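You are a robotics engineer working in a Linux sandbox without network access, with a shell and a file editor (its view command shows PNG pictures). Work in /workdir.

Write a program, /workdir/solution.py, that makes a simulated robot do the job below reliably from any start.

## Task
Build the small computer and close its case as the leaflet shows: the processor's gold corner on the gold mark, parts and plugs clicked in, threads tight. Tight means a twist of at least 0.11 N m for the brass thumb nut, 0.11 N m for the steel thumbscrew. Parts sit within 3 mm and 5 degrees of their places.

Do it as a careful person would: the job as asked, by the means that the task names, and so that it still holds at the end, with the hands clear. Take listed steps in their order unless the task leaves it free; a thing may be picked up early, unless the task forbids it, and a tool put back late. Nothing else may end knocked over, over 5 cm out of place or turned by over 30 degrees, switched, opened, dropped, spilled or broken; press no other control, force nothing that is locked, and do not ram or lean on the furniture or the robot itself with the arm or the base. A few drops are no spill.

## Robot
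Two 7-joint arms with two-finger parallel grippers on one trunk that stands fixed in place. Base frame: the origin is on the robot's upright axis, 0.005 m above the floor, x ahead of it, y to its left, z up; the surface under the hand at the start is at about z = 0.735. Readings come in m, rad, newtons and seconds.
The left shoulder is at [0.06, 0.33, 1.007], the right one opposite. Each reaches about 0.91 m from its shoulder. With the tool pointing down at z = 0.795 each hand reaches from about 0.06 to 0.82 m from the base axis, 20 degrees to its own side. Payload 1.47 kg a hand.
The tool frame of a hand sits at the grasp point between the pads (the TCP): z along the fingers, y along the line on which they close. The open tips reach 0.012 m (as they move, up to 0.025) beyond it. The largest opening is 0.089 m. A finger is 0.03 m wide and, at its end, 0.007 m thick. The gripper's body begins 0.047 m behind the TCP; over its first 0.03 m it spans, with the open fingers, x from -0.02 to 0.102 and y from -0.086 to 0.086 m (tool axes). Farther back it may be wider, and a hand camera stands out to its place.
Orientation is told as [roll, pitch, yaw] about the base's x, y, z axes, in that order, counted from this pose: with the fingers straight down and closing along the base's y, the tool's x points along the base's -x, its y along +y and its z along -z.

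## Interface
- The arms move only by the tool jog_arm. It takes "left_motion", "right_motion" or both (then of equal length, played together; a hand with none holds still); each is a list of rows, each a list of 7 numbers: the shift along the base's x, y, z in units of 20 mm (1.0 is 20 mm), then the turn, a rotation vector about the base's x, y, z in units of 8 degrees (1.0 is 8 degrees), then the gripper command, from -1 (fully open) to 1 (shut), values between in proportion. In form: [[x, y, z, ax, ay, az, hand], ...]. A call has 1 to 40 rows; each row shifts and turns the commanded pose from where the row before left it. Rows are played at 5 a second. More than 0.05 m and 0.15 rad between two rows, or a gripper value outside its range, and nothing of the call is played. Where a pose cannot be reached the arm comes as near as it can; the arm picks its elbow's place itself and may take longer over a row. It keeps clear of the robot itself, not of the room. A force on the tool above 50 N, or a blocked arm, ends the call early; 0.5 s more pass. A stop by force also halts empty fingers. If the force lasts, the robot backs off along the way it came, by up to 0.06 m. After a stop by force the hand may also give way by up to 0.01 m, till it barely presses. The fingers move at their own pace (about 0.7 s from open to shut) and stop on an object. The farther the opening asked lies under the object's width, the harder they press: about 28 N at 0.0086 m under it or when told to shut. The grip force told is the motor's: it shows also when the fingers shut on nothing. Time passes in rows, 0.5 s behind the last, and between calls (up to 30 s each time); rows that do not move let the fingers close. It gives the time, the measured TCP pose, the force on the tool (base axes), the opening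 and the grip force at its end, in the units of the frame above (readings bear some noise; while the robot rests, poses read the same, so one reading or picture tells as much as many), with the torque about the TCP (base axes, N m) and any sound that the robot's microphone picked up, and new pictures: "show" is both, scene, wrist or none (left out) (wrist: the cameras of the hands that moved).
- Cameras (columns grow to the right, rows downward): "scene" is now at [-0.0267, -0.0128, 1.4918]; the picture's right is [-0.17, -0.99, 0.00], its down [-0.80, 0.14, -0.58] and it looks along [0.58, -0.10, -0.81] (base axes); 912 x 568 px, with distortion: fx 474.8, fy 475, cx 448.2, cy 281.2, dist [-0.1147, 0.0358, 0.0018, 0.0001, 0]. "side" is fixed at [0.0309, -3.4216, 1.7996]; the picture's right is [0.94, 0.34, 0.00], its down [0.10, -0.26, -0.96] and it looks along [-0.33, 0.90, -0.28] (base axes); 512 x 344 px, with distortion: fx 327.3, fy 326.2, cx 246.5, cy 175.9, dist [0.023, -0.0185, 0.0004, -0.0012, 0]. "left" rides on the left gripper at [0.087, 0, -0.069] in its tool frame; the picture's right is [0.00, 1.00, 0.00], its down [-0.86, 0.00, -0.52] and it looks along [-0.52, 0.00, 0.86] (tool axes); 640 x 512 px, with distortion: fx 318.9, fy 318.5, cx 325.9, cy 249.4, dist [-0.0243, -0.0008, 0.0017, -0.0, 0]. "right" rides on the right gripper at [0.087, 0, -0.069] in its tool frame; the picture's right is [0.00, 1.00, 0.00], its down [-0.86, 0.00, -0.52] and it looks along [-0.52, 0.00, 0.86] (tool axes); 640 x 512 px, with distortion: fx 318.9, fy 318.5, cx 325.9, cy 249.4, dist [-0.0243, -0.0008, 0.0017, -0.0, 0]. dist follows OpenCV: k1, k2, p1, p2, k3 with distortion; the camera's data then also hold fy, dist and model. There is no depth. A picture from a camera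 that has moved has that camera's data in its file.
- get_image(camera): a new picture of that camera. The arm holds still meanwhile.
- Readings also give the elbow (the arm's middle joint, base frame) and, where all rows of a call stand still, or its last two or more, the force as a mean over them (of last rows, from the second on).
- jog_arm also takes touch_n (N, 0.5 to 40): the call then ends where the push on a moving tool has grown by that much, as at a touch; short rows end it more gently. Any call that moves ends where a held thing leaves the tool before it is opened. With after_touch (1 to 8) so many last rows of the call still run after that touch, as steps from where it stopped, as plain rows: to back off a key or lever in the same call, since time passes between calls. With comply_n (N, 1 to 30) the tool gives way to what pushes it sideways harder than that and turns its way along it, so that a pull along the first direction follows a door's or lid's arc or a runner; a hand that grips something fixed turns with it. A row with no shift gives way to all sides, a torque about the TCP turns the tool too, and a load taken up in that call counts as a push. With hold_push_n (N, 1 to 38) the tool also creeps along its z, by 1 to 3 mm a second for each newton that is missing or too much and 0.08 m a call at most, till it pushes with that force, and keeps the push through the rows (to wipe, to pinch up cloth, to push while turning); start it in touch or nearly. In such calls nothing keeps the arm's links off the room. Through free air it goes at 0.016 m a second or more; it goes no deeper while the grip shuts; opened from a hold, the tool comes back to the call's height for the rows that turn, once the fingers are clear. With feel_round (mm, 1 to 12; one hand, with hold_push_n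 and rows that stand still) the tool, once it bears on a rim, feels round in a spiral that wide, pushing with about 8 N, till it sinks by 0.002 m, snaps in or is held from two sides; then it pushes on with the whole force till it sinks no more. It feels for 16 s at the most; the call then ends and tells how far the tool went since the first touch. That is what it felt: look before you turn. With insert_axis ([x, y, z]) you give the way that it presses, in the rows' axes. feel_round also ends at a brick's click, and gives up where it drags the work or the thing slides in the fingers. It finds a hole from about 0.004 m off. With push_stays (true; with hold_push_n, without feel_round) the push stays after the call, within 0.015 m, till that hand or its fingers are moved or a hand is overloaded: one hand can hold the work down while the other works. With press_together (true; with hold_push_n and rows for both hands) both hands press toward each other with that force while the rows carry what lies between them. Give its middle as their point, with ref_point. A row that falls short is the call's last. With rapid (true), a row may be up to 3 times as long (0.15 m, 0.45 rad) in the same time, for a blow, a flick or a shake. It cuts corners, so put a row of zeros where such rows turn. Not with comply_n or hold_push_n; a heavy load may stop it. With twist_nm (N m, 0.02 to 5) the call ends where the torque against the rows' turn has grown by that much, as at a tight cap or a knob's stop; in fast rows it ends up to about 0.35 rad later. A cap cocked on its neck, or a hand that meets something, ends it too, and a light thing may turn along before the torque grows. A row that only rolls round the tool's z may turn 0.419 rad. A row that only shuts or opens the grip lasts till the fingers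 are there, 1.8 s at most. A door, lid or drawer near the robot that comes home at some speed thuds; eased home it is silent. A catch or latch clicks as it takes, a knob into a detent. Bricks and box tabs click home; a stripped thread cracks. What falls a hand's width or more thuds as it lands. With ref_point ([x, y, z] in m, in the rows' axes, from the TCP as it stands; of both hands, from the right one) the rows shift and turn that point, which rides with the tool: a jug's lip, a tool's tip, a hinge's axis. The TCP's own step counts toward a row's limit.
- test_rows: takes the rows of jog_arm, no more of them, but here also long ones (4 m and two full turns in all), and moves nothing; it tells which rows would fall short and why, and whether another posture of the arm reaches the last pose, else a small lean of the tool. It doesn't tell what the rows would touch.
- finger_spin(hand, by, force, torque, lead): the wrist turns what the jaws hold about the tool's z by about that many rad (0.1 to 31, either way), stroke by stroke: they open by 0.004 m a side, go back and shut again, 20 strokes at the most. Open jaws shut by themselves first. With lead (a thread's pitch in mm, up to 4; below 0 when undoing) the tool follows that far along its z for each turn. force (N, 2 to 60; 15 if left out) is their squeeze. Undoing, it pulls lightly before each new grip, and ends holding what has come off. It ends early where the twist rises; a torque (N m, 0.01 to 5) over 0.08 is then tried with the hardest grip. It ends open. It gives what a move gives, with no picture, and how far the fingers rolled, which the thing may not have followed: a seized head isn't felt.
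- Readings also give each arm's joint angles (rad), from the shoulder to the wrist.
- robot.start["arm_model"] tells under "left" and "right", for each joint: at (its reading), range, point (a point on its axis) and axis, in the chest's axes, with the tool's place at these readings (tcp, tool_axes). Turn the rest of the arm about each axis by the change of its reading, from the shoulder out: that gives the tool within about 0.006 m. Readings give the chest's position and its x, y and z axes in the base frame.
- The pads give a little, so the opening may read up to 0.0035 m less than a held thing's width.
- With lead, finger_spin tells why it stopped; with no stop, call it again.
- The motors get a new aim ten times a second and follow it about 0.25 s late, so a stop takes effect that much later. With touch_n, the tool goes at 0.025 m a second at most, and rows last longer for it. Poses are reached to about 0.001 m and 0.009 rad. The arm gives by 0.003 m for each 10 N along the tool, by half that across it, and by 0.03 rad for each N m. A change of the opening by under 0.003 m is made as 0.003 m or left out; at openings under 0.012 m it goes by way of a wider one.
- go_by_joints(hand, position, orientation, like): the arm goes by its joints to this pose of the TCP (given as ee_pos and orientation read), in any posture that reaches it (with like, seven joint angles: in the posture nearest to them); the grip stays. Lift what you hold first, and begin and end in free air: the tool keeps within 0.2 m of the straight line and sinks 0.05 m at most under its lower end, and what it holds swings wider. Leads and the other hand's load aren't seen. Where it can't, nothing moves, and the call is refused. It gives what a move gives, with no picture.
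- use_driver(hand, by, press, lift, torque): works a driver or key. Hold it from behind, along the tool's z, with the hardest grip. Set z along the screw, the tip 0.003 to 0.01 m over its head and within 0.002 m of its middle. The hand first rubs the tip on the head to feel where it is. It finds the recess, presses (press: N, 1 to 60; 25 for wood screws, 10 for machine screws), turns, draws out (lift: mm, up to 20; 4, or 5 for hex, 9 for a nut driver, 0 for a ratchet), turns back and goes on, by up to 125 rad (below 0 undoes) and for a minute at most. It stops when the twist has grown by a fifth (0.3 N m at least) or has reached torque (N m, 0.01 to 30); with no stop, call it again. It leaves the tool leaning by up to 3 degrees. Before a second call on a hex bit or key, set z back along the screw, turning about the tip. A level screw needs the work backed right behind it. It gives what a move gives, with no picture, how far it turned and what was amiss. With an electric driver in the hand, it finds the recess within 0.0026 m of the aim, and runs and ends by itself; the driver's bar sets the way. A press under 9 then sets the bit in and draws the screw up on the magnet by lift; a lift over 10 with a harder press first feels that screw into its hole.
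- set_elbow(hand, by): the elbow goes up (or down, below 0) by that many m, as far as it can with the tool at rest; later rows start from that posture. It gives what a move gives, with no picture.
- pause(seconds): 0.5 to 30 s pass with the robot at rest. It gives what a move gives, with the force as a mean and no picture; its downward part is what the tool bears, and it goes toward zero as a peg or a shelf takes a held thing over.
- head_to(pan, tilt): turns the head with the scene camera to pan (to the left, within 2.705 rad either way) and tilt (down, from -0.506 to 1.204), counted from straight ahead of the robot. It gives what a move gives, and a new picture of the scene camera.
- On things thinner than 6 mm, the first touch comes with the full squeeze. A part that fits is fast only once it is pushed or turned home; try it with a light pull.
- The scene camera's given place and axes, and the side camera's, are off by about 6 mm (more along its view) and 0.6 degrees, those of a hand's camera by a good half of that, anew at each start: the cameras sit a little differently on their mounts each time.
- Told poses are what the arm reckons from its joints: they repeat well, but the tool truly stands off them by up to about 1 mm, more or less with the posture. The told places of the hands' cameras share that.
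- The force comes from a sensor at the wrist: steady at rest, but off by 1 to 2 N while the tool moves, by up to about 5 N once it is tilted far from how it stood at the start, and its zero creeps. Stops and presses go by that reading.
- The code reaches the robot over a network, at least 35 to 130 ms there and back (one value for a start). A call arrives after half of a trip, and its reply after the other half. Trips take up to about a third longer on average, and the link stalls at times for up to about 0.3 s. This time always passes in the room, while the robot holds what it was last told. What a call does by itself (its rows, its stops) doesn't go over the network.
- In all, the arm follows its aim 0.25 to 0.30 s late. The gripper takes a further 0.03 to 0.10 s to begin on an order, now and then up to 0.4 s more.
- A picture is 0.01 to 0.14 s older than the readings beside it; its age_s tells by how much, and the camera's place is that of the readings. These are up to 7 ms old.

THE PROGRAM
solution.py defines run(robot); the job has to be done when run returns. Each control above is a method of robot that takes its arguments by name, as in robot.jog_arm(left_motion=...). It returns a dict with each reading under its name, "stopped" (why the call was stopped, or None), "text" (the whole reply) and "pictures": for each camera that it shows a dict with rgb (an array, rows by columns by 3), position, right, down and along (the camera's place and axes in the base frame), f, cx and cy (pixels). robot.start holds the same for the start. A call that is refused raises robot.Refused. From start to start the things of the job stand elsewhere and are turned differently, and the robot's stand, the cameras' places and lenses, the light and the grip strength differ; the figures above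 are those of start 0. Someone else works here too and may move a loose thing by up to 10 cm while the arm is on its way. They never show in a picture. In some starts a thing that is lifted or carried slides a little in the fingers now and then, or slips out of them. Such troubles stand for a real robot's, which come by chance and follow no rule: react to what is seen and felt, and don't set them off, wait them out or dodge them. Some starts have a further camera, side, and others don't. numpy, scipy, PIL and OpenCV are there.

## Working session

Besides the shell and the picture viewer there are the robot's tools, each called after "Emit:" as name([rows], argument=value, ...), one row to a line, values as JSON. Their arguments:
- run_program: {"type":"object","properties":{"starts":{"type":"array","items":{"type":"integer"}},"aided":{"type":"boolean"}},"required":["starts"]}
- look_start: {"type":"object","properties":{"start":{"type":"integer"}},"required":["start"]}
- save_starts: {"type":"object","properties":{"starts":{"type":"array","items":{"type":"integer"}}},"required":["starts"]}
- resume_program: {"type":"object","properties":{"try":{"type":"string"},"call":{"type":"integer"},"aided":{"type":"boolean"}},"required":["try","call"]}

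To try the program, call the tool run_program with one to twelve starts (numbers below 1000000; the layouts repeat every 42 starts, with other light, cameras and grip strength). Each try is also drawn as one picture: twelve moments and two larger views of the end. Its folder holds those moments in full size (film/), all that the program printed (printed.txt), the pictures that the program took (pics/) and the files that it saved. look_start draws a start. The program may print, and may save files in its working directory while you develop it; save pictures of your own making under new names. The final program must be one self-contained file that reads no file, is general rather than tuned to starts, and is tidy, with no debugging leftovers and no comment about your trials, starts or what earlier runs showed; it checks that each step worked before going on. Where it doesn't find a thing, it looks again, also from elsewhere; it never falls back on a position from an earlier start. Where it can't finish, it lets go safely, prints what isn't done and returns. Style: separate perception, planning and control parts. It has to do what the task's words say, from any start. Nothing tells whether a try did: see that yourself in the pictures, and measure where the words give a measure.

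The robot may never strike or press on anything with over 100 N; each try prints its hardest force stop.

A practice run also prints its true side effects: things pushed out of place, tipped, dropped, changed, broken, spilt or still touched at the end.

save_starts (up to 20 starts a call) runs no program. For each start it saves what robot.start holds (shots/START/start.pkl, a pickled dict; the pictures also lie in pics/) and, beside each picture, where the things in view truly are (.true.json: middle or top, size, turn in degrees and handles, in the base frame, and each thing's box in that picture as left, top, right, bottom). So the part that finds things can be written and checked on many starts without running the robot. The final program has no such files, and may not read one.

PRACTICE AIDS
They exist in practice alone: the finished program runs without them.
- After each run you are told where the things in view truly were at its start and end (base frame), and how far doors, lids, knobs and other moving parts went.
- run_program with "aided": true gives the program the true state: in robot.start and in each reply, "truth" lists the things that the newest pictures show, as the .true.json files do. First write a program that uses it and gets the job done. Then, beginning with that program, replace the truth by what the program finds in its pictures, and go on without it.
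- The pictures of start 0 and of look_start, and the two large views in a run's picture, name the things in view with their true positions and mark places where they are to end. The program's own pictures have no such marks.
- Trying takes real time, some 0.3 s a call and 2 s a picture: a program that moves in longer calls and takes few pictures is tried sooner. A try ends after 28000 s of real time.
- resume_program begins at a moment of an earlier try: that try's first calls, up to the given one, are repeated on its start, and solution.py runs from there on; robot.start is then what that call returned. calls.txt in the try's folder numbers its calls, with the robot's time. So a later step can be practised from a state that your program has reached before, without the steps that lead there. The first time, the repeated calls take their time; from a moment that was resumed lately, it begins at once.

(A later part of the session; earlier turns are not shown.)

```bash
cd /workdir && cat src/d_vision.py src/e_detect.py
```

```text
# ======================================================================================
# Perception: pictures, and fitting shapes to the edges in them
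# ======================================================================================

LUMA = np.array([0.3, 0.5, 0.2], np.float32)


class View:
    """A picture of a hand's camera. `mount` is that camera's calibrated error, shared by its views."""

    def __init__(self, picture, mount, tool, blinds):
        self.rgb = np.ascontiguousarray(picture["rgb"], np.uint8)
        axes = np.array([picture["right"], picture["down"], picture["along"]]).T
        self.told = pose(Rotation.from_matrix(axes).as_matrix(), picture["position"])
        self.K = np.array([[picture["f"], 0, picture["cx"]], [0, picture.get("fy", picture["f"]), picture["cy"]], [0, 0, 1]])
        self.dist = np.array(picture.get("dist", np.zeros(5)), float)
        self.mount, self.tool, self.blinds = mount, tool, blinds

    @property
    def T(self):
        return self.told @ self.mount

    @property
    def eye(self):
        return self.T[:3, 3]

    def project(self, points):
        local = apply(inverse(self.T), points)
        x, y = np.moveaxis(np.clip(local[..., :2] / np.maximum(local[..., 2:], 1e-4), -1.6, 1.6), -1, 0)
        k1, k2, p1, p2 = self.dist[:4]
        r2 = x * x + y * y
        bulge = 1 + k1 * r2 + k2 * r2 * r2
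        return np.stack([self.K[0, 0] * (x * bulge + 2 * p1 * x * y + p2 * (r2 + 2 * x * x)) + self.K[0, 2],
                         self.K[1, 1] * (y * bulge + p1 * (r2 + 2 * y * y) + 2 * p2 * x * y) + self.K[1, 2]], -1)

    def shows(self, pixels, border=3):
        return np.all((pixels >= border) & (pixels < np.array(self.rgb.shape[1::-1]) - 1 - border), -1)

    def sample(self, pixels):
        """Colours at a two-dimensional array of pixels."""
        low, high = np.maximum(pixels.min((0, 1)) - 3, 0).astype(int), (pixels.max((0, 1)) + 4).astype(int)
        smooth = cv2.GaussianBlur(self.rgb[low[1]:high[1], low[0]:high[0]].astype(np.float32), (0, 0), 0.6)
        return cv2.remap(smooth, (pixels - low).astype(np.float32), None, cv2.INTER_LINEAR, borderMode=cv2.BORDER_REPLICATE)


class Edges:
    """The edges of a placed shape that one view shows, with the change of colour expected across each."""
    STEP = 0.5

    def __init__(self, view, shape, scenery, spacing):
        eye, focal = view.eye, view.K[0, 0]
        points, tangents, owners = shape.outline(eye, spacing / focal)
        keep = view.shows(view.project(points)) & (np.abs(np.sum(unit(points - eye) * tangents, 1)) < 0.95)
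        points, tangents, owners = points[keep], tangents[keep], owners[keep]
        depth = np.linalg.norm(points - eye, axis=1)
        rays = unit(points - eye)
        across = unit(np.cross(rays, tangents))
        world = Shape.join([shape, scenery, view.blinds])
        distance, index, normal = (a.reshape(2, len(points), *a.shape[1:]) for a in
                                   world.cast(eye, np.concatenate([rays + s * across / focal for s in (-0.2, 0.2)])))
        colour = world.colour[index] * (0.62 + 0.38 * normal[..., 2:])
        contrast = 2 * (colour[1] - colour[0]) / (colour.sum(0) + 40) * (index.min(0) >= 0)[:, None]
        keep = ((distance.min(0) > depth * (1 - 3 / focal)) & (index == owners).any(0)
                & (index.max(0) < len(world) - len(view.blinds))
                & ((np.abs(contrast).max(1) > 0.15) | (np.sum(normal[0] * normal[1], 1) < 0.5)))
        self.view, self.points, self.owners, self.contrast = view, points[keep], owners[keep], contrast[keep]
        self.pixels = view.project(self.points)
        self.along = unit(view.project(self.points + tangents[keep] * 1e-4) - self.pixels)
        self.normal = self.along[:, ::-1] * (1, -1)
        gain = np.sum((view.project(self.points + across[keep] * 1e-4) - self.pixels) * self.normal, 1) / 1e-4
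        self.normal *= np.sign(gain)[:, None]
        self.pull = across[keep] * np.abs(gain)[:, None]
        self.weight = np.clip(np.abs(self.contrast).max(1) / 0.6, 0.35, 1)

    def jacobian(self, T):
        """Pixels that each edge moves across itself for a shift and turn of the shape in its own frame."""
        pull = self.pull @ T[:3, :3]
        return np.c_[pull, np.cross(apply(inverse(T), self.points), pull)]

    def response(self, reach):
        """How much the picture looks like each edge at offsets of up to `reach` pixels across it."""
        count = int(reach / self.STEP) + 1
        if not len(self.points):
            return np.zeros((0, 2 * count - 1), np.float32)
        line = self.pixels[:, None] + self.normal[:, None] * (np.arange(-count, count + 1) * self.STEP)[:, None]
        profile = self.view.sample(np.concatenate([line + s * self.along[:, None] for s in (-1, 0, 1)], 1))
        profile = profile.reshape(len(line), 3, -1, 3).mean(1)
        slope = (profile[:, 2:] - profile[:, :-2]) / (profile.mean(1, keepdims=True) + 20)
        light, expected = slope @ LUMA, self.contrast @ LUMA
        light = np.where(np.abs(expected)[:, None] > 0.55, np.maximum(light * np.sign(expected)[:, None], 0), 0.7 * np.abs(light))
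        tint = self.contrast - self.contrast.mean(1, keepdims=True)
        tint /= np.maximum(np.linalg.norm(tint, axis=1, keepdims=True), 0.25)
        return np.maximum(light + np.einsum("nsc,nc->ns", slope, tint), 0).astype(np.float32)


def twisted(T, twist):
    return T @ pose(turn(twist[3:])[:3, :3], twist[:3])


def twist_between(A, B):
    D = inverse(A) @ B
    return np.r_[D[:3, 3], rotvec_of(D)]


def freedom(T, shifts, turns, frame=None):
    """How far a pose may be off (mm along, degrees about a frame's axes), as twists in its own frame."""
    local = inverse(T) @ (shift(*T[:3, 3]) if frame is None else frame)
    axes, origin = local[:3, :3].T, local[:3, 3]
    twists = np.block([[axes, np.zeros((3, 3))], [np.cross(origin, axes), axes]])
    sizes = np.r_[np.broadcast_to(shifts, 3) * MM, np.broadcast_to(turns, 3) * DEG]
    return (twists * sizes[:, None])[sizes > 0]


def peaks(response):
    """Offsets (pixels) and strengths (0 to 1) of the local maxima in rows of edge responses."""
    before, here, after = response[:, :-2], response[:, 1:-1], response[:, 2:]
    is_peak = (here > before) & (here >= after)
    nudge = np.clip((after - before) / (2 * np.maximum(2 * here - before - after, 1e-6)), -0.5, 0.5)
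    offsets = (np.arange(here.shape[1]) - here.shape[1] // 2 + nudge) * Edges.STEP
    return offsets, is_peak * here ** 2 / (here ** 2 + 0.05 ** 2)


@dataclass
class Fit:
    """A fitted pose; support is the share of the expected edges that the pictures show in place."""
    T: np.ndarray
    support: float = 0.0
    count: int = 0
    covariance: np.ndarray = None
    colour: float = 0.0

    @property
    def merit(self):
        return self.support * (0.3 + self.colour)


def search_edges(edges, T, free, tries):
    """The offsets (in units of the freedom, up to two) at which the edges best meet the pictures."""
    J = np.concatenate([e.jacobian(T) for e in edges]) @ free.T
    weight = np.concatenate([e.weight for e in edges])
    sway = np.sqrt(np.mean(J ** 2, 0))
    reach = float(np.clip(2.2 * np.linalg.norm(J, axis=1).max(), 4, 45))
    response = np.concatenate([e.response(reach) for e in edges])
    thin = slice(None, None, 1 + len(J) // 400)
    J, weight, response = J[thin].astype(np.float32), weight[thin].astype(np.float32), response[thin]
    response = response / (response + 0.08)
    response -= 0.6 * ndimage.uniform_filter1d(response, 17, axis=1)
    rows, random = np.arange(len(J)) * response.shape[1], np.random.default_rng(0)
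    offsets = np.vstack([np.zeros(len(free)), random.uniform(-2, 2, (2500, len(free)))])
    mesh = (np.prod(np.maximum(4 * sway, 1)) / len(offsets)) ** (1 / max(1, np.sum(4 * sway > 1)))
    for blur in (max(mesh, 1), max(mesh / 2, 0.7), max(mesh / 4, 0.4)):
        table = ndimage.maximum_filter1d(response, 1 + 2 * int(blur), axis=1).ravel()
        cells = np.clip(offsets.astype(np.float32) @ J.T / Edges.STEP + response.shape[1] / 2, 0, response.shape[1] - 1)
        ranked, best = offsets[np.argsort(-(table[cells.astype(np.int32) + rows] @ weight))[:200]], []
        while len(ranked) and len(best) < 6:
            best.append(ranked[0])
            ranked = ranked[np.linalg.norm((ranked - ranked[0]) * sway, axis=1) > max(1.2, blur)]
        scatter = random.normal(size=(150 * len(best), len(free))) * np.minimum(0.7 * blur / (sway + 1e-6), 0.7)
        offsets = np.vstack([best, np.clip(np.repeat(best, 150, 0) + scatter, -2.3, 2.3)])
    return best[:tries]


def settle_edges(edges, T, free, offset, reach):
    """Robust least squares from an offset: the step to take, the support and the step's covariance."""
    J = np.concatenate([e.jacobian(T) for e in edges]) @ free.T
    weight = np.concatenate([e.weight for e in edges])
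    places, strength = peaks(np.concatenate([e.response(reach) for e in edges]))
    step, rows = np.zeros(len(free)), np.arange(len(J))
    for width in np.geomspace(reach / 2.5, 0.6, 6):
        pull = strength / (1 + ((places - (J @ step)[:, None]) / width) ** 2) ** 2
        nearest = pull.argmax(1)
        weighted = J.T * (pull[rows, nearest] * weight) * 2
        information = weighted @ J + np.eye(len(free))
        step = np.linalg.solve(information, weighted @ places[rows, nearest] - offset)
    met = strength * np.exp(-((places - (J @ step)[:, None]) / 0.9) ** 4)
    return step, met.max(1) @ weight / weight.sum(), np.linalg.inv(information)


def fit_shape(shape, guess, free, views, scenery, spacing=4.0, tries=1):
    """The pose near a guess, within the given freedom, at which the shape's edges meet the pictures."""
    def edges_at(offset):
        T = twisted(guess, offset @ free)
        edges = [Edges(view, shape.at(T), scenery, spacing) for view in views]
        return T, edges, sum(len(e.points) for e in edges)

    best = Fit(guess)
    T, edges, count = edges_at(np.zeros(len(free)))
    if count < 10:
        return best
    for offset in search_edges(edges, T, free, tries) if tries else [np.zeros(len(free))]:
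        for reach in (5, 3):
            T, edges, count = edges_at(offset)
            if count < 10:
                break
            step, support, covariance = settle_edges(edges, T, free, offset, reach)
            offset = offset + step
        else:
            if support > best.support:
                best = Fit(twisted(guess, offset @ free), support, count, free.T @ covariance @ free)
    return best
def likeness(rgb, colour):
    """How well pixels agree with a colour (0 to 1), allowing for shade and a colour cast."""
    apart = np.log((np.asarray(rgb, np.float32) + 15) / (np.asarray(colour, np.float32) + 15))
    shade = apart @ LUMA
    leeway = (0.04 + 0.4 * np.var(np.log(np.add(colour, 15)), -1)).astype(np.float32)
    return np.exp(-((apart * apart) @ LUMA - shade * shade) / leeway - ((shade + 0.15) / 0.75) ** 2)


class Overhead:
    """Several views merged on level planes, as if seen from straight above."""

    def __init__(self, views, hiding):
        self.views = []
        for view in views:
            clear = np.full(view.rgb.shape[:2], 255, np.uint8)
            for corners in Shape.join([view.blinds, *hiding]).corners().reshape(-1, 8, 3):
                if np.mean(apply(inverse(view.T), corners)[:, 2]) > 0.012:
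                    cv2.fillConvexPoly(clear, cv2.convexHull(view.project(corners).astype(np.int32)), 0)
            rgba = cv2.undistort(np.dstack([view.rgb, clear]), view.K, view.dist)
            inside = cv2.distanceTransform(np.pad(rgba[1:-1, 1:-1, 3] // 255, 1), cv2.DIST_L1, 3)
            rows, columns = np.indices(clear.shape)
            rays = unit(np.dstack([columns, rows, np.ones(clear.shape)]) @ (view.T[:3, :3] @ np.linalg.inv(view.K)).T)
            rgba[..., 3] = 255 * np.clip((inside - 3) / 12, 0, 1) * np.minimum(rays[..., 2], 0) ** 10
            self.views.append((rgba, view.K @ inverse(view.T)[:3]))

    def layer(self, corner, cell, size):
        """Colours and the measure of having been seen, on a level grid with x along the columns."""
        total, weights = np.zeros((size[1], size[0], 3), np.float32), np.full(size[::-1], 1e-3, np.float32)
        grid = np.array([[cell, 0, corner[0]], [0, cell, corner[1]], [0, 0, corner[2]], [0, 0, 1]])
        for rgba, camera in self.views:
            smooth = cv2.GaussianBlur(rgba, (0, 0), cell / (3 * MM))
            seen = cv2.warpPerspective(smooth, camera @ grid, size, flags=cv2.INTER_LINEAR | cv2.WARP_INVERSE_MAP)
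            weight = seen[..., 3].astype(np.float32)
            total += cv2.multiply(cv2.cvtColor(seen, cv2.COLOR_RGBA2RGB), cv2.merge([weight] * 3), dtype=cv2.CV_32F)
            weights += weight
        return total / weights[..., None], cv2.erode((weights > 1).astype(np.uint8), np.ones((5, 5))).astype(np.float32)

    def spot(self, shape, level, low, high, yaws=(-180, 180), count=1, allowed=lambda T: True):
        """The likeliest allowed poses of a shape that stands on a level, between two corners of an area."""
        centre = shape.bounds().centre[0] * (1, 1, 0)
        shape = shape.at(shift(*-centre))
        radius = np.linalg.norm(shape.corners()[:, :2], axis=1).max()
        cell = float(np.clip(radius / 25, 1.5 * MM, 7 * MM))
        points, directions, colours = silhouette(shape[shape.radius > 1.2 * cell], radius)
        heights = np.round(points[:, 2] / (1.5 * cell + 2 * MM)).astype(int)
        pad, size = int(radius / cell) + 2, np.ceil(np.subtract(high, low)[:2] / cell).astype(int)
        angles = np.arange(yaws[0] * DEG, yaws[1] * DEG, 2 * cell / radius)
        layers = {}
        for height in (h for h in np.unique(heights) if np.mean(heights == h) > 0.06):
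            corner = (*(np.asarray(low)[:2] - pad * cell), level + points[heights == height, 2].mean())
            rgb, seen = self.layer(corner, cell, tuple(size + 2 * pad))
            layers[height] = [standing_out(part, seen, 9) for part in edge_directions(rgb)]
            for colour in {c for c, h in zip(colours, heights) if h == height and c}:
                layers[height, colour] = standing_out(likeness(rgb, colour) - likeness(rgb, BENCH_BLUE), seen, 3 * pad)
        best, best_angle = np.full(size[::-1], -np.inf, np.float32), np.zeros(size[::-1], np.float32)
        for angle in angles:
            score = np.zeros(size[::-1], np.float32)
            places = np.round(apply(turn(Z * angle), points)[:, :2] / cell).astype(int) + pad
            for (x, y), height, direction, colour in zip(places, heights, 2 * (directions + angle), colours):
                window = slice(y, y + size[1]), slice(x, x + size[0])
                if height in layers and colour:
                    score += layers[height, colour][window]
                elif height in layers:
                    for share, part in zip((np.cos(direction), np.sin(direction)), layers[height]):
                        cv2.scaleAdd(part[window], share, score, score)
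            best_angle[score > best], best = angle, np.maximum(best, score)
        found = []
        while len(found) < count and best.max() > 0:
            x, y = cv2.minMaxLoc(best)[3]
            T = flat_pose(low[0] + x * cell, low[1] + y * cell, level, best_angle[y, x]) @ shift(*-centre)
            if allowed(T):
                found.append(T)
                self.scores = getattr(self, "scores", [])[-20:] + [best[y, x] / len(points)]  #DEV
            cv2.circle(best, (x, y), int(min(radius, 0.03) / cell), 0, -1)
        return found, cell


def standing_out(values, seen, width):
    """Values less their mean round about, where they were seen."""
    around = cv2.blur(values * seen, (width, width)) / (cv2.blur(seen, (width, width)) + 1e-3)
    return ((values - around) * seen).astype(np.float32)


def edge_directions(rgb):
    """Cosine and sine of twice the direction across the edge at each pixel, fading where edges are weak."""
    logs = np.log(rgb + 15)
    dx, dy = (cv2.Sobel(logs, cv2.CV_32F, *order, scale=1 / 8) for order in ((1, 0), (0, 1)))
    xx, yy, xy = (cv2.GaussianBlur(product @ LUMA, (0, 0), 0.6) for product in (dx * dx, dy * dy, dx * dy))
    return np.stack([xx - yy, 2 * xy]) / (xx + yy + 0.06 ** 2)


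def silhouette(shape, radius):
    """Points of a shape seen from above: on edges, with the direction across them, and on faces, with their colour."""
    sky = dict(rgb=np.zeros((400, 400, 3)), right=X, down=-Y, along=-Z, position=3 * Z, f=540 / radius, cx=200, cy=200)
    edges = Edges(View(sky, np.eye(4), None, FLOOR[:0]), shape, FLOOR.at(shift(z=-1)), 6)
    rays = unit(np.array([(x, y, -3) for x in np.linspace(-radius, radius, 15) for y in np.linspace(-radius, radius, 15)]))
    distance, index, _ = shape.cast(3 * Z, rays)
    random = np.random.default_rng(0)
    on_edge, on_face = random.permutation(len(edges.points))[:70], random.permutation(np.flatnonzero(index >= 0))[:30]
    return (np.vstack([edges.points[on_edge], 3 * Z + rays[on_face] * distance[on_face, None]]),
            np.r_[np.arctan2(edges.pull[on_edge, 1], edges.pull[on_edge, 0]), np.zeros(len(on_face))],
            [None] * len(on_edge) + [tuple(colour) for colour in shape.colour[index[on_face]]])
```

```bash
cd /workdir && cat src/f_scene.py src/k_kinematics.py src/m_paths.py src/r_hand.py
```

```text
BENCH_HEIGHT = 0.738
BENCH_BY_CASE = shift_mm(-242, 645)
LEAST_MERIT = 0.25


def colour_agreement(placed, views, scenery):
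    """How well the pictures show a placed shape's colours where it should be in sight."""
    random = np.random.default_rng(0)
    volume = np.prod(placed.half + MM, 1)
    solids = random.choice(len(placed), 80, p=volume / volume.sum())
    points = placed.centre[solids] + np.einsum("nij,nj->ni", placed.R[solids], placed.half[solids] * random.uniform(-0.8, 0.8, (80, 3)))
    agreement = [np.zeros(1)]
    for view in views:
        index, pixels = Shape.join([placed, scenery, view.blinds]).cast(view.eye, unit(points - view.eye))[1], view.project(points)
        seen = view.shows(pixels) & (index >= 0) & (index < len(placed))
        if seen.any():
            agreement.append(likeness(view.sample(pixels[None, seen])[0], placed.colour[index[seen]]))
    return np.concatenate(agreement).mean()


def clearest_views(views, placed, scenery, count=4):
    """The views that show the most of a placed shape."""
    corners = placed.bounds().corners()
    points = 0.6 * corners + 0.4 * corners.mean(0)

    def worth(view):
        depth = np.linalg.norm(points - view.eye, axis=1)
        free = Shape.join([scenery, view.blinds]).cast(view.eye, unit(points - view.eye))[0] > depth - 0.01
        return np.mean(free * view.shows(view.project(points)) / depth)

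    ranked = sorted(((worth(view), i) for i, view in enumerate(views)), reverse=True)
    return [views[i] for value, i in ranked[:count] if value > 0]


class Scene:
    """Where the things are, as far as the pictures have shown."""

    def __init__(self, parts):
        self.case, self.bench, self.leaflet, self.tray = (Thing(*named) for named in (
            ("case", CASE), ("bench", BENCH), ("leaflet", LEAFLET), ("tray", TRAY)))
        self.card_rack, self.disk_rack = Thing("card holder", CARD_RACK), Thing("disk holder", DISK_RACK)
        self.parts, self.hood = parts, next(part for part in parts if part.shape is HOOD)
        self.things = [self.case, self.bench, self.leaflet, self.tray, self.card_rack, self.disk_rack, *parts]

    @property
    def level(self):
        return self.case.T[2, 3]

    def scenery(self, *without):
        return Shape.join([FLOOR] + [thing.placed for thing in self.things if thing.T is not None and thing not in without])

    def obstacles(self, *without):
        """Coarse boxes for the arms to keep off; until the case is found, room for any layout."""
        if self.case.T is None:
            walls = [WALLS[:1].at(flat_pose(x, 0.5, 0.7, yaw * DEG)) for x, yaw in ((0.1, 16), (0.65, -16))]
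            return Shape.join([TRUNK, *walls, Shape.of(box((150, 2000), 3000, (0, 900), GREY), box((720, 2000), 3000, (0, 1010), GREY))])
        boxes = [TRUNK, WALLS.at(self.bench.T), CASE_BULK.at(self.case.T)]
        if self.hood.T is None or self.disk_rack.T is None:
            boxes.append(BENCH.at(self.bench.T @ shift(z=0.16)))
        return Shape.join(boxes + [thing.placed if len(thing.shape) == 1 else thing.bounds.at(thing.T)
                                   for thing in self.things[1:] if thing.T is not None and thing not in without])

    def area(self, x, y, reach):
        """Two corners of a square about a point of the case's frame."""
        return apply(self.case.T, (x, y, 0)) - reach, apply(self.case.T, (x, y, 0)) + reach

    def find_case(self, views):
        """Finds the case roughly; the bench and the leaflet get a first place beside it."""
        ground = Shape.of(box(9000, 9000, (700, 725), BENCH_BLUE))
        poses = Overhead(views, [TRUNK]).spot(CASE, BENCH_HEIGHT, (0.3, -0.35), (0.85, 0.35), (-35, 35), 3)[0]
        fits = [fit_shape(CASE, T, freedom(T, (7, 7, 9), (0.3, 0.3, 2)), clearest_views(views, CASE.at(T), ground, 1), ground, 5, 2)
                for T in poses]
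        log("find_case", [(round(fit.support, 2), fit.count) for fit in fits])  #DEV
        for fit in fits:
            if fit.support > 0.4 and fit.count > 500:
                self.case.T = flat_pose(*fit.T[:3, 3], yaw_of(fit.T))
                self.bench.T, self.leaflet.T = self.case.T @ BENCH_BY_CASE, self.case.T @ shift(0.18, 0.33)
                return True
        return False

    def calibrate(self, views):
        """Fits the case in each view, then solves for its pose and for the errors of the cameras' mounts."""
        mounts = list({id(view.mount): view.mount for view in views}.values())
        ground = FLOOR.at(shift(z=self.level))
        ground.colour = BENCH.colour
        for shifts, turns, tries in (((7, 7, 8), (0.3, 0.3, 2), 2), (1.5, 0.2, 1)):
            fits = [fit_shape(CASE, self.case.T, freedom(self.case.T, shifts, turns), [view], ground, 5, tries) for view in views]
            usable = [(view, fit) for view, fit in zip(views, fits) if fit.count > 300 and fit.support > 0.4]
            arm_error = np.diag(np.repeat((0.35 * MM, 0.04 * DEG), 3) ** 2)
            weights = [np.linalg.cholesky(np.linalg.inv(9 * fit.covariance + arm_error)).T for _, fit in usable]

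            def residuals(unknown):
                case, errors = twisted(self.case.T, unknown[:6]), unknown[6:].reshape(-1, 6)
                mount_of = {id(mount): twisted(np.eye(4), error) for mount, error in zip(mounts, errors)}
                apart = [weight @ twist_between(case, view.told @ mount_of[id(view.mount)] @ inverse(view.T) @ fit.T)
                         for (view, fit), weight in zip(usable, weights)]
                return np.concatenate([*apart, case[2, :2] / (0.03 * DEG), (errors / np.repeat((8 * MM, 0.5 * DEG), 3)).ravel()])

            solution = least_squares(residuals, np.zeros(6 + 6 * len(mounts)), loss="soft_l1", x_scale=MM)
            log("calibrate", len(usable), np.array([f.support for f in fits]), [f.count for f in fits], "rms", np.sqrt(np.mean(solution.fun ** 2)).round(2), solution.x * 1e3)  #DEV
            self.case.T = twisted(self.case.T, solution.x[:6])
            for mount, error in zip(mounts, solution.x[6:].reshape(-1, 6)):
                mount[:] = twisted(np.eye(4), error)
        return all(sum(view.mount is mount for view, _ in usable) >= 4 for mount in mounts)

    def fit(self, thing, guess, free, views, tries=1, spacing=3.0):
        scenery = self.scenery(thing)
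        views = clearest_views(views, thing.shape.at(guess), scenery)
        fit = fit_shape(thing.shape, guess, free, views, scenery, spacing, tries)
        fit.colour = colour_agreement(thing.shape.at(fit.T), views, scenery)
        return fit

    def search(self, thing, views, overhead, low, high, yaws=(-180, 180), count=3, ways=1):
        """The best fit of a thing that lies on the bench between two corners, each spot tried some ways round."""
        scenery, fits = self.scenery(thing, self.bench), []
        for rest in thing.rests:
            def on_free_bench(T):
                middle = apply(T @ rest, thing.middle)
                return scenery.distance(middle) > 0 and self.bench.placed.distance((*middle[:2], self.level - MM)) < 0

            poses, cell = overhead.spot(thing.shape.at(rest), self.level, low, high, yaws, count, on_free_bench)
            log("  spots", [(apply(T @ rest, thing.middle)[:2] * 1e3).round().astype(int).tolist() for T in poses], np.array(overhead.scores[-len(poses):]))  #DEV
            about = shift(*apply(rest, thing.middle))
            for T in (T @ about @ way_round @ inverse(about) @ rest for T in poses for way_round in turns(ways)):
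                lean = 5 if thing.size < 0.03 else 0
                free = freedom(T, (cell / MM, cell / MM, 0.5 + lean / 4), (lean, lean, lean + cell / thing.size / DEG), shift(*apply(T, thing.middle)))
                fits.append(self.fit(thing, T, free, views, spacing=2 + 30 * thing.size))
        fits = sorted((fit for fit in fits if thing.shape.at(fit.T).clearance(scenery) > -0.004), key=lambda fit: -fit.merit)
        log("search", thing.name, *("(%.2f s%.2f c%.2f n%d %s)" % (f.merit, f.support, f.colour, f.count, (apply(f.T, thing.middle)[:2] * 1e3).round()) for f in fits[:3]))  #DEV
        return fits[0] if fits else Fit(None)

    def find_fixtures(self, views):
        """Finds the bench, the leaflet, the hood and the holders, with the parts that stand in them."""
        self.bench.T, self.leaflet.T = self.case.T @ BENCH_BY_CASE, None
        self.bench.T = fit_shape(BENCH, self.bench.T, freedom(self.bench.T, (8, 8, 0), (0, 0, 0.3), self.case.T), views,
                                 Shape.join([self.scenery(self.bench), TRUNK]), 12).T
        guesses = [self.case.T @ shift(x, y) for x in (0.2, 0.24) for y in (0.27, 0.32, 0.37, 0.42)]
        self.leaflet.T = max((self.fit(self.leaflet, T, freedom(T, (12, 15, 0), (0, 0, 5)), views, 2, 8) for T in guesses),
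                             key=lambda fit: fit.support).T
        overhead, yaw = Overhead(views, [TRUNK, self.case.placed, self.leaflet.placed]), yaw_of(self.case.T) / DEG
        for thing, area, leeway in ((self.hood, self.area(0, -0.4, 0.35), 180), (self.tray, self.area(-0.165, 0, 0.15), 15),
                                    (self.card_rack, self.area(0.1, 0.35, 0.3), 75), (self.disk_rack, self.area(0, 0.35, 0.3), 90)):
            held = [part.shape.at(part.home[1]) for part in self.parts if part.home and part.home[0] == thing.name]
            if thing.T is None:
                fit = self.search(Thing(thing.name, Shape.join([thing.shape, *held])), views, overhead, *area,
                                  (yaw - leeway, yaw + leeway), 2, 1 + (leeway == 180))
                thing.T = fit.T if fit.support > 0.25 else None
        holders = {thing.name: thing.T for thing in self.things}
        for part in self.parts:
            if part.home and holders[part.home[0]] is not None:
                part.T = holders[part.home[0]] @ part.home[1]
        return all(thing.T is not None for thing in (self.hood, self.tray, self.card_rack, self.disk_rack))

    def find_loose(self, parts, views, area=((0.15, -0.75), (1.0, 0.8))):
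        """Finds parts that lie on the bench; one that is not found is left without a place."""
        for part in parts:
            part.T = None
        known = self.scenery(self.bench)
        overhead = Overhead(views, [TRUNK, known[known.corners()[:, 2].reshape(-1, 8).max(1) > self.level + 0.022]])
        for part in sorted(parts, key=lambda part: -part.size):
            small = part.size < 0.02
            fit = self.search(part, views, overhead, *area, count=4 if small else 3, ways=6 if small else 1 + (part is self.hood))
            part.T = fit.T if fit.merit > LEAST_MERIT else None
# ======================================================================================
# Planning: postures, paths, grasps and viewpoints
# ======================================================================================

class Kinematics:
    """Closed-form kinematics of one arm, built from the model that the robot tells."""

    def __init__(self, model, chest):
        self.at = np.array(model["at"])
        self.low, self.high = np.array(model["range"]).T
        self.points = apply(chest, model["point"])
        self.axes = unit(np.array(model["axis"]) @ chest[:3, :3].T)
        tool_axes = Rotation.from_matrix(np.array(model["tool_axes"]).T).as_matrix()
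        self.tool = chest @ pose(tool_axes, model["tcp"])
        shoulder, upper, elbow, wrist, flange = self.points[[0, 2, 3, 4, 6]]
        hinge, ahead, across = self.axes[3], -self.axes[4], self.axes[5]
        balls = [(2, elbow, 0.06), (4, wrist, 0.055), (1, shoulder - 0.07 * self.axes[1], 0.065),
                 (2, (shoulder + upper) / 2, 0.065), (3, elbow + 0.095 * hinge, 0.06),
                 (3, wrist - 0.27 * ahead + 0.07 * hinge, 0.055), (4, wrist + 0.035 * across, 0.055),
                 (4, wrist - 0.085 * ahead + 0.035 * across, 0.05), (5, wrist - 0.02 * across, 0.055),
                 (5, flange - self.axes[6] * ((flange - wrist) @ self.axes[6]), 0.055), (5, flange, 0.05)]
        balls += [(3, wrist - back * ahead, 0.055) for back in (0.12, 0.18, 0.25)]
        self.ball_links, self.ball_places, self.ball_radii = (np.array(column) for column in zip(*balls))
        self.shoulder = shoulder

    def forward(self, joints):
        """Tool poses and the places of the balls that stand for the arm, for an array of postures."""
        angles = np.atleast_2d(joints) - self.at
        T, places = np.eye(4), np.zeros((len(angles), len(self.ball_links), 3))
        for link, (axis, point, angle) in enumerate(zip(self.axes, self.points, angles.T)):
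            step = np.tile(np.eye(4), (len(angles), 1, 1))
            step[:, :3, :3] = axis_rotations(axis, angle)
            step[:, :3, 3] = point - step[:, :3, :3] @ point
            T = T @ step
            places[:, self.ball_links == link] = apply(T, self.ball_places[self.ball_links == link])
        return T @ self.tool, places

    @staticmethod
    def _two_turns(first, second, v, w, branch):
        """Angles a, b with rot(first, a) rot(second, b) v = w for square axes (NaN if none)."""
        along_first, along_second = w @ first, v @ second
        with np.errstate(invalid="ignore"):
            across = branch * np.sqrt(np.sum(v * v, -1) - along_first ** 2 - along_second ** 2 + 1e-9)
        middle = np.outer(along_first, first) + np.outer(along_second, second) \
            + np.outer(across, np.cross(first, second))
        return angle_about(first, middle, w), angle_about(second, v, middle)

    def postures(self, T, count=150):
        """All postures within the joints' ranges that reach T, sampled along the last joint."""
        S, E, W, F = self.points[[0, 3, 4, 6]]
        a = self.axes
        t7 = np.tile(np.linspace(self.low[6], self.high[6], count) - self.at[6], 4)
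        wrist_branch, shoulder_branch = np.repeat([[1, 1, -1, -1], [1, -1, 1, -1]], count, axis=1)
        G = T @ inverse(self.tool)
        R6 = G[:3, :3] @ axis_rotations(a[6], -t7)
        reach = S - apply(G, F) - R6 @ (W - F)
        upper, fore = np.linalg.norm(S - E), np.linalg.norm(W - E)
        bend = angle_about(a[3], S - E, W - E)
        with np.errstate(invalid="ignore"):
            t4 = np.sign(bend) * np.arccos((upper ** 2 + fore ** 2 - np.sum(reach ** 2, 1)) / (2 * upper * fore)) - bend
        t5, t6 = self._two_turns(a[4], a[5], np.einsum("nji,nj->ni", R6, reach),
                                 axis_rotations(a[3], -t4) @ (S - E) + E - W, wrist_branch)
        R3 = R6 @ axis_rotations(a[5], -t6) @ axis_rotations(a[4], -t5) @ axis_rotations(a[3], -t4)
        t1, t2 = self._two_turns(a[0], a[1], np.tile(a[2], (len(t7), 1)), R3 @ a[2], shoulder_branch)
        t3 = angle_about(a[2], a[1], axis_rotations(a[1], -t2) @ axis_rotations(a[0], -t1) @ R3 @ a[1])
        middle = (self.low + self.high) / 2
        joints = middle + wrap(np.stack([t1, t2, t3, t4, t5, t6, t7], 1) + self.at - middle)
        return joints[self.margin(joints) > 0]

    def margin(self, joints):
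        """How far each posture is from the nearest end of a joint's range."""
        return np.minimum(joints - self.low, self.high - joints).min(-1)

    def swivel(self, places):
        """How far the elbow is swung from straight up, about the line from shoulder to wrist."""
        elbow, line = places[:, 0] - self.shoulder, unit(places[:, 1] - self.shoulder)
        side = unit(np.cross(Z, line))
        return np.arctan2(np.sum(elbow * side, 1), np.sum(elbow * np.cross(line, side), 1))
HAND_BALLS = np.array([(0, side * y, z, r) for side in (-1, 1)
                       for y, z, r in ((0.015, 0.005, 0.025), (0.04, -0.005, 0.025), (0.06, -0.055, 0.03))]
                      + [(0, 0, -0.09, 0.055), (0.094, 0, -0.082, 0.025)])
FOLLOW_LIMIT = 1.0


class Reach:
    """Postures and joint paths of one arm that keep off the obstacles and off the other arm's balls."""

    def __init__(self, kinematics, obstacles, other_balls=None, load=None):
        self.kinematics, self.obstacles, self.other_balls = kinematics, obstacles, other_balls
        self.hand_balls = HAND_BALLS if load is None else np.vstack([HAND_BALLS, np.c_[load.corners(), np.full(8, 0.005)]])

    def balls(self, joints):
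        """Places (postures by balls) and radii of the balls of the arm, then of the hand and its load."""
        tools, places = self.kinematics.forward(joints)
        return (np.concatenate([places, apply(tools, self.hand_balls[:, :3])], 1),
                np.r_[self.kinematics.ball_radii, self.hand_balls[:, 3]])

    def room(self, joints, with_hand=True):
        """The clearance of each ball in each posture; without the hand, that counts against the other arm only."""
        places, radii = self.balls(joints)
        count = len(radii) if with_hand else len(self.kinematics.ball_radii)
        room = np.ones(places.shape[:2])
        room[:, :count] = self.obstacles.distance(places[:, :count])
        if self.other_balls is not None:
            others, other_radii = self.other_balls
            apart = cdist(places.reshape(-1, 3), others.reshape(-1, 3)) - np.tile(other_radii, len(others))
            room = np.minimum(room, apart.min(1).reshape(room.shape))
        return room - radii

    def strain(self, joints):
        """How awkward each posture is."""
        swivel = self.kinematics.swivel(self.kinematics.forward(joints)[1])
        return (0.5 * swivel ** 2 + 0.06 * joints[:, 2] ** 2 + 0.04 * joints[:, 4] ** 2
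                + 8 * np.maximum(0, 0.25 - self.kinematics.margin(joints))
                + 3 * np.maximum(0, 0.8 - joints[:, 3]) + 2 * np.maximum(0, 0.35 - np.abs(joints[:, 5])))

    def posture(self, poses, near=None):
        """The best posture at the first pose from which the tool can go straight through the others, and its cost."""
        costs, later = 0, None
        for T in reversed(poses):
            joints = self.kinematics.postures(T)
            if not len(joints):
                return None, np.inf
            own = self.strain(joints)
            keep = np.argsort(own)[:70]
            joints, room = joints[keep], self.room(joints[keep], with_hand=False).min(1)
            own = np.where(room > 0.005, own[keep] + 20 * np.maximum(0, 0.04 - room), np.inf) / len(poses)
            if later is not None:
                change = np.abs(joints[:, None] - later).max(2)
                own += (costs + np.where(change < FOLLOW_LIMIT, change ** 2, np.inf)).min(1)
            costs, later = own, joints
        if near is not None:
            costs = costs + 0.05 * np.abs(later - near).max(1)
        return later[costs.argmin()], costs.min()

    def passable(self, start, end):
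        """Whether the straight way between two postures is free, and as direct as the robot demands."""
        joints = np.linspace(start, end, 4 + int(np.abs(end - start).max() / 0.08))
        room, tips = self.room(joints), self.kinematics.forward(joints)[0][:, :3, 3]
        return (np.all(room > np.minimum(0.025, room[[0, -1]].min(0) - 0.004))
                and tips[:, 2].min() > min(tips[0, 2], tips[-1, 2]) - 0.045
                and np.linalg.norm(tips - np.linspace(tips[0], tips[-1], len(tips)), axis=1).max() < 0.18)

    def route(self, start, end):
        """Postures to pass through on the way from one to another, or None."""
        if self.passable(start, end):
            return [end]
        nodes = [start, end]
        for arm_share, roll_share in ((0, 0), (1, 1), (0.5, 0.5), (0, 1), (1, 0), (0.5, 0), (0.5, 1)):
            joints = start + (end - start) * np.r_[[arm_share] * 6, roll_share]
            T = self.kinematics.forward(joints)[0][0]
            inward = unit((0.4, self.kinematics.shoulder[1] * 0.7, T[2, 3]) - T[:3, 3])
            for offset in (0 * Z, 0.07 * Z, 0.16 * Z, 0.07 * Z + 0.12 * inward, 0.22 * Z + 0.12 * inward):
                options = self.kinematics.postures(shift(*offset) @ T)
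                if len(options):
                    options = options[np.argsort(np.sum((options - joints) ** 2, 1))[:30]]
                    nodes.append(options[np.minimum(self.room(options).min(1), 0.04).argmax()])
        nodes = np.array(nodes)
        nodes = nodes[(self.room(nodes).min(1) > 0.015) | (np.arange(len(nodes)) < 2)]
        times = 0.9 + cdist(nodes, nodes)
        for _ in range(250):
            length, before = dijkstra(times, indices=0, return_predecessors=True)
            if not np.isfinite(length[1]):
                break
            path = [1]
            while path[0]:
                path.insert(0, before[path[0]])
            blocked = next((leg for leg in zip(path, path[1:]) if not self.passable(*nodes[list(leg)])), None)
            if blocked is None:
                return list(nodes[path[1:]])
            times[blocked] = np.inf
        return None


def tool_to_see(target, direction, distance, toward):
    """The tool pose that puts the camera at a distance from the target, on the `toward` side of the fingers."""
    sight = facing(-direction, toward, target + direction * distance)
    return sight @ turn(Z * np.pi / 2) @ turn(X * -8 * DEG) @ inverse(CAMERA_ON_TOOL)
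# ======================================================================================
# Control: the hands, and the skills built from their moves
# ======================================================================================

TOOL_DOWN = pose(np.diag([-1.0, 1.0, -1.0]))


class Failed(Exception):
    """A step did not work out."""


class Hand:
    """One arm with its gripper and camera. Both hands share the robot's latest readings."""

    def __init__(self, robot, side, readings):
        self.robot, self.side, self.readings = robot, side, readings
        chest = pose(Rotation.from_matrix(np.array(readings["chest axes"]).T).as_matrix(), readings["chest position"])
        self.kinematics = Kinematics(robot.start["arm_model"][side], chest)
        self.aim, self.opening, self.mount = self.T, self.width, np.eye(4)

    def _reading(self, name):
        return np.array(self.readings[f"{self.side}_{name}"], float)

    @property
    def T(self):
        return pose(Rotation.from_euler("xyz", self._reading("orientation")).as_matrix(), self._reading("ee_pos")) @ TOOL_DOWN

    @property
    def joints(self):
        return self._reading("joint angles")

    @property
    def force(self):
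        return self._reading("force")

    @property
    def width(self):
        return float(np.clip(self._reading("width"), 0, WIDEST))

    def _call(self, control, aim=None, **arguments):
        """Runs a control. The robot goes on from `aim`, or from where the tool is if the call ended early."""
        try:
            reply = getattr(self.robot, control)(**arguments)
        except self.robot.Refused as refusal:
            raise Failed(f"the robot refused a move: {refusal}") from refusal
        self.readings.update(reply)
        reply["short"] = bool(reply["stopped"]) or any("out of reach" in name for name in reply)
        self.aim = self.T if aim is None or reply["short"] else aim
        log_call(self, control, aim, arguments, reply)  #DEV
        return reply

    def jog(self, targets, pace=0.2, rest=1, **options):
        """Moves straight through the poses at a pace in m/s, then rests for some rows."""
        grip, rows, before = float(np.clip(1 - self.opening / (WIDEST / 2), -1, 1)), [], self.aim
        for T in targets:
            step = np.r_[T[:3, 3] - before[:3, 3], rotvec_of(T @ inverse(before))]
            count = int(np.ceil(max(np.linalg.norm(step[:3]) / (0.2 * pace), np.linalg.norm(step[3:]) / 0.12, 1e-6)))
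            rows += [[*(step / count / np.repeat((0.02, 8 * DEG), 3)).tolist(), grip]] * count
            before = T
        rows += [[0.0] * 6 + [grip]] * rest
        for first in range(0, len(rows), 40):
            reply = self._call("jog_arm", before, **{f"{self.side}_motion": rows[first:first + 40]}, **options)
            if reply["short"]:
                break
        return reply

    def glide(self, *targets, **options):
        """Moves straight through free air."""
        if self.jog(targets, **options)["short"]:
            raise Failed(f"the {self.side} hand was stopped on its way")

    def swing(self, joints):
        T = self.kinematics.forward(joints)[0][0]
        orientation = Rotation.from_matrix((T @ TOOL_DOWN)[:3, :3]).as_euler("xyz")
        if self._call("go_by_joints", T, hand=self.side, position=T[:3, 3].tolist(), orientation=orientation.tolist(),
                      like=joints.tolist())["short"]:
            raise Failed(f"the {self.side} arm was stopped on its way")

    def set_opening(self, opening):
        self.opening = opening
        return self.jog([])

    def look(self):
        picture = self.robot.get_image(camera=self.side)["pictures"][self.side]
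        return View(picture, self.mount, self.T, gripper_shape(self.width).at(self.T))
```

```bash
cd /workdir && cat dev/devlog.py dev/lab.py dev/t_survey.py dev/collect2.py dev/fake.py
```

```text
import pickle, time, traceback
LOG=open('log.txt','w')
np.set_printoptions(precision=2,suppress=True,linewidth=200,legacy='1.25')
def log(*a): print(*a,file=LOG,flush=True)
NCALL=[0]
PLAIN=('time','stopped','text','pictures','short','truth','chest position','chest axes','head pan, tilt')
def pp(T): return np.r_[T[:3,3]*1e3,Rotation.from_matrix(T[:3,:3]).as_euler('xyz',degrees=True)].round(2)
def tw(A,B): return (twist_between(A,B)*np.repeat((1e3,1/DEG),3)).round(2)
def log_call(hand,control,aim,arguments,reply):
    NCALL[0]+=1
    extra={k:v for k,v in reply.items() if k not in PLAIN and not k.startswith(('left_','right_')) and 'joints allow' not in k}
    opts={k:v for k,v in arguments.items() if k not in('hand','position','orientation','like') and 'motion' not in k}
    log('   #%d t=%.1f'%(NCALL[0],reply['time']),hand.side[0].upper(),control[:4],opts or '','p',(hand.T[:3,3]*1e3).round(1),'err',None if aim is None else ((hand.T-aim)[:3,3]*1e3).round(1),'F',hand.force.round(1),'w %.1f'%(hand.width*1e3),reply['stopped'] or '',extra or '')
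def save_view(v,hand,tag):
    pickle.dump(dict(rgb=v.rgb,told=v.told,K=v.K,dist=v.dist,tool=v.tool,width=hand.width,side=hand.side,q=hand.joints,tag=tag,blinds=[getattr(v.blinds,n) for n in Shape.FIELDS]),open('v_%03d_%s_%s.pkl'%(NCALL[0],hand.side,tag),'wb'))
import glob,os,sys,pickle,time
os.makedirs('/tmp/t',exist_ok=True); os.chdir('/tmp/t')
for _f in sorted(glob.glob('/workdir/src/*.py'))+['/workdir/dev/devlog.py']: exec(compile(open(_f).read(),_f,'exec'))
os.chdir('/workdir'); sys.path.insert(0,'/workdir/dev')
from tools import mont
np.set_printoptions(precision=2,suppress=True,linewidth=200,legacy='1.25')
log=print
def load_view(f,mounts=None):
    d=pickle.load(open(f,'rb')); v=View.__new__(View); v.__dict__.update(d); v.blinds=Shape(*d['blinds']); v.mount=np.eye(4) if mounts is None else mounts[v.side]; v.name=os.path.basename(f)[2:-4]; v.n=int(v.name.split('_')[0]); return v
def load_run(run,mounts=None,pat='*'):
    return sorted((load_view(f,mounts) for f in glob.glob(f'/workdir/runs/{run}/v_{pat}.pkl')),key=lambda v:v.n)
def gam(im,g=0.7): return (255*(im/255.)**g).astype(np.uint8)
def upright(v,im):
    d=v.T[2,:2] if v.T[2,2]>-0.95 else v.T[0,:2]
    if abs(d[1])>abs(d[0]): return np.ascontiguousarray(im if d[1]<0 else im[::-1,::-1])
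    return np.ascontiguousarray(np.rot90(im,1 if d[0]>0 else -1))
def onz(v,uv,z):
    n=cv2.undistortPoints(np.array(uv,float).reshape(-1,1,2),v.K,v.dist).reshape(-1,2); r=np.c_[n,np.ones(len(n))]@v.T[:3,:3].T
    return v.eye+r*((z-v.eye[2])/r[:,2])[:,None]
def overlay(v,S,scenery,scale=3,g=0.7,crop=None,pad=8,size=None,dots=True):
    e=Edges(v,S,scenery,2.5)
    if not len(e.points): crop=crop or (0,0,640,512)
    x0,y0,x1,y1=crop or (*np.maximum(e.pixels.min(0)-pad,0).astype(int),*(e.pixels.max(0)+pad).astype(int))
    if size: scale=size/max(x1-x0,y1-y0)
    im=cv2.resize(gam(v.rgb[y0:y1,x0:x1,::-1],g),None,fx=scale,fy=scale,interpolation=cv2.INTER_CUBIC)
    if len(e.points) and dots:
        pl,st=peaks(e.response(3)); ok=(st*(abs(pl)<0.8)).max(1)>0.4
        for q,o in zip((e.pixels-(x0,y0)+.5)*scale-.5,ok): cv2.circle(im,tuple((q*8).astype(int)),7 if scale>1.5 else 3,(255,255,0) if o else (255,0,255),-1,cv2.LINE_8,3)
    return upright(v,im)
exec(open('/workdir/dev/lab.py').read())
cv2.setNumThreads(1)
RUNS={int(r.split('start')[1]):os.path.basename(r) for r in sorted(glob.glob('runs/00[68]_*'))}
for i in map(int,sys.argv[1:]):
    M,C=pickle.load(open(f'runs/{RUNS[i]}/cal.pkl','rb')); V=load_run(RUNS[i],M); print('== start',i)
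    S=Scene(parts_in_order()); S.case.T=C; t=time.time()
    S.find_fixtures(V); t1=time.time(); loose=[p for p in S.parts if p.T is None]; S.find_loose(loose,V)
    print('time',round(t1-t),round(time.time()-t1),'leaflet',pp(inverse(C)@S.leaflet.T)[[0,1,5]],'missing',[p.name for p in S.things if p.T is None])
    ims=[]
    for p in [p for p in loose if p.pitch or p.name=='case fan']+[S.hood]:
        if p.T is None: ims.append(np.zeros((9,9,3),np.uint8)); continue
        v=clearest_views(V,p.placed,S.scenery(p),1)[0]; ims.append(overlay(v,p.placed,S.scenery(p),size=150))
    mont(ims,6,1,f'/tmp/s{i}.png')
    pickle.dump([th.T for th in S.things],open(f'runs/{RUNS[i]}/found.pkl','wb'))
SURVEY={'left':[(0.45,0.12),(0.45,0.33),(0.66,0.28)],'right':[(0.42,-0.15),(0.48,-0.45),(0.7,-0.36),(0.76,-0.08)]}
def run(robot):
    rd=dict(robot.start); H={s:Hand(robot,s,rd) for s in('left','right')}; L,R=H['left'],H['right']
    tr={}
    def note(d):
        for t in d.get('truth',[]): tr.setdefault(t['name'],{})[tuple(t['centre'])]=t
    note(robot.start)
    bench=Shape.of(box((150,2000),3000,(0,750),GREY)); tall=Shape.of(box((150,2000),3000,(0,900),GREY),box((780,2000),3000,(0,1010),GREY))
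    W=Shape.of(box(4000,(0,500),(0,3000),GREY)); OB=[Shape.join([tall,W.at(flat_pose(0.1,0.52,0,16*DEG)),W.at(flat_pose(0.65,0.52,0,-16*DEG)),Shape.of(box((-160,0),150,(0,1560),GREY))])]
    def reach(h):
        o=R if h is L else L
        return Reach(h.kinematics,OB[0],Reach(o.kinematics,OB[0]).balls(o.joints))
    def go(h,T):
        r=reach(h); t=time.process_time(); q,c=r.posture([T],h.joints)
        path=r.route(h.joints,q) if np.isfinite(c) else None
        log('go',h.side,pp(T),c,q,path and len(path),'cpu %.2f'%(time.process_time()-t))
        if path is None: return False
        try:
            for q in path: h.swing(q)
        except Failed as e: log('FAILED',e); print(e); return False
        return True
    def pic(h,tag):
        d=robot.get_image(camera=h.side); NCALL[0]+=1; note(d)
        save_view(View(d['pictures'][h.side],h.mount,h.T,gripper_shape(h.width).at(h.T)),h,tag)
    def park(h): go(h,facing(-Z,X,(0.4,0.36 if h is L else -0.45,1.15)))
    for h in (R,L):
        if h is R and L.T[1,3]<0.25: park(L)
        h.set_opening(0.0)
        for x,y in SURVEY[h.side]:
            if go(h,tool_to_see(np.array([x,y,0.74]),Z,0.45,X)): pic(h,'survey')
        park(h)
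    first=lambda n:list(tr[n].values())[0]
    z0=first('black case hood')['foot_top_z'][0]; yaw=first('square processor')['yaw']; yaw=(yaw+45)%90-45
    C=flat_pose(*first('black power plug')['centre'][:2],z0,yaw*DEG)@shift(-0.0574,0.1444)
    for h in (L,R):
        s=1 if h is L else -1
        for az,tilt,tw_ in [(180,35,90*s),(90*s,30,0),(0,15,0),(-90*s,15,-90*s),(180-30*s,30,-135*s)]:
            for dist in (0.26,0.29,0.32,0.36):
                T=tool_to_see(apply(C,[0,0.02,0.02]),bearing(az+yaw,tilt),dist,bearing(tw_+yaw))
                if (apply(T,HAND_BALLS[:,:3])[:,2]-HAND_BALLS[:,3]).min()>z0+0.165: break
            if go(h,T): pic(h,'cal')
        park(h)
    pickle.dump(dict(truth={k:list(v.values()) for k,v in tr.items()},C=C),open('truth.pkl','wb'))
class Fake:
    class Refused(Exception): pass
    def __init__(s,i):
        s.start=pickle.load(open(f'/workdir/shots/{i}/start.pkl','rb')); s.d=dict(s.start,stopped=None); s.d.pop('arm_model')
        import sys; sys.path.insert(0,'/workdir/dev'); import tools; s.start['truth']=tools.truth(i)
    def go_by_joints(s,hand,position,orientation,like): s.d.update({hand+'_ee_pos':position,hand+'_orientation':orientation,hand+'_joint angles':like}); return dict(s.d)
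    def jog_arm(s,**k): return dict(s.d)
    def get_image(s,camera): return s.d
```

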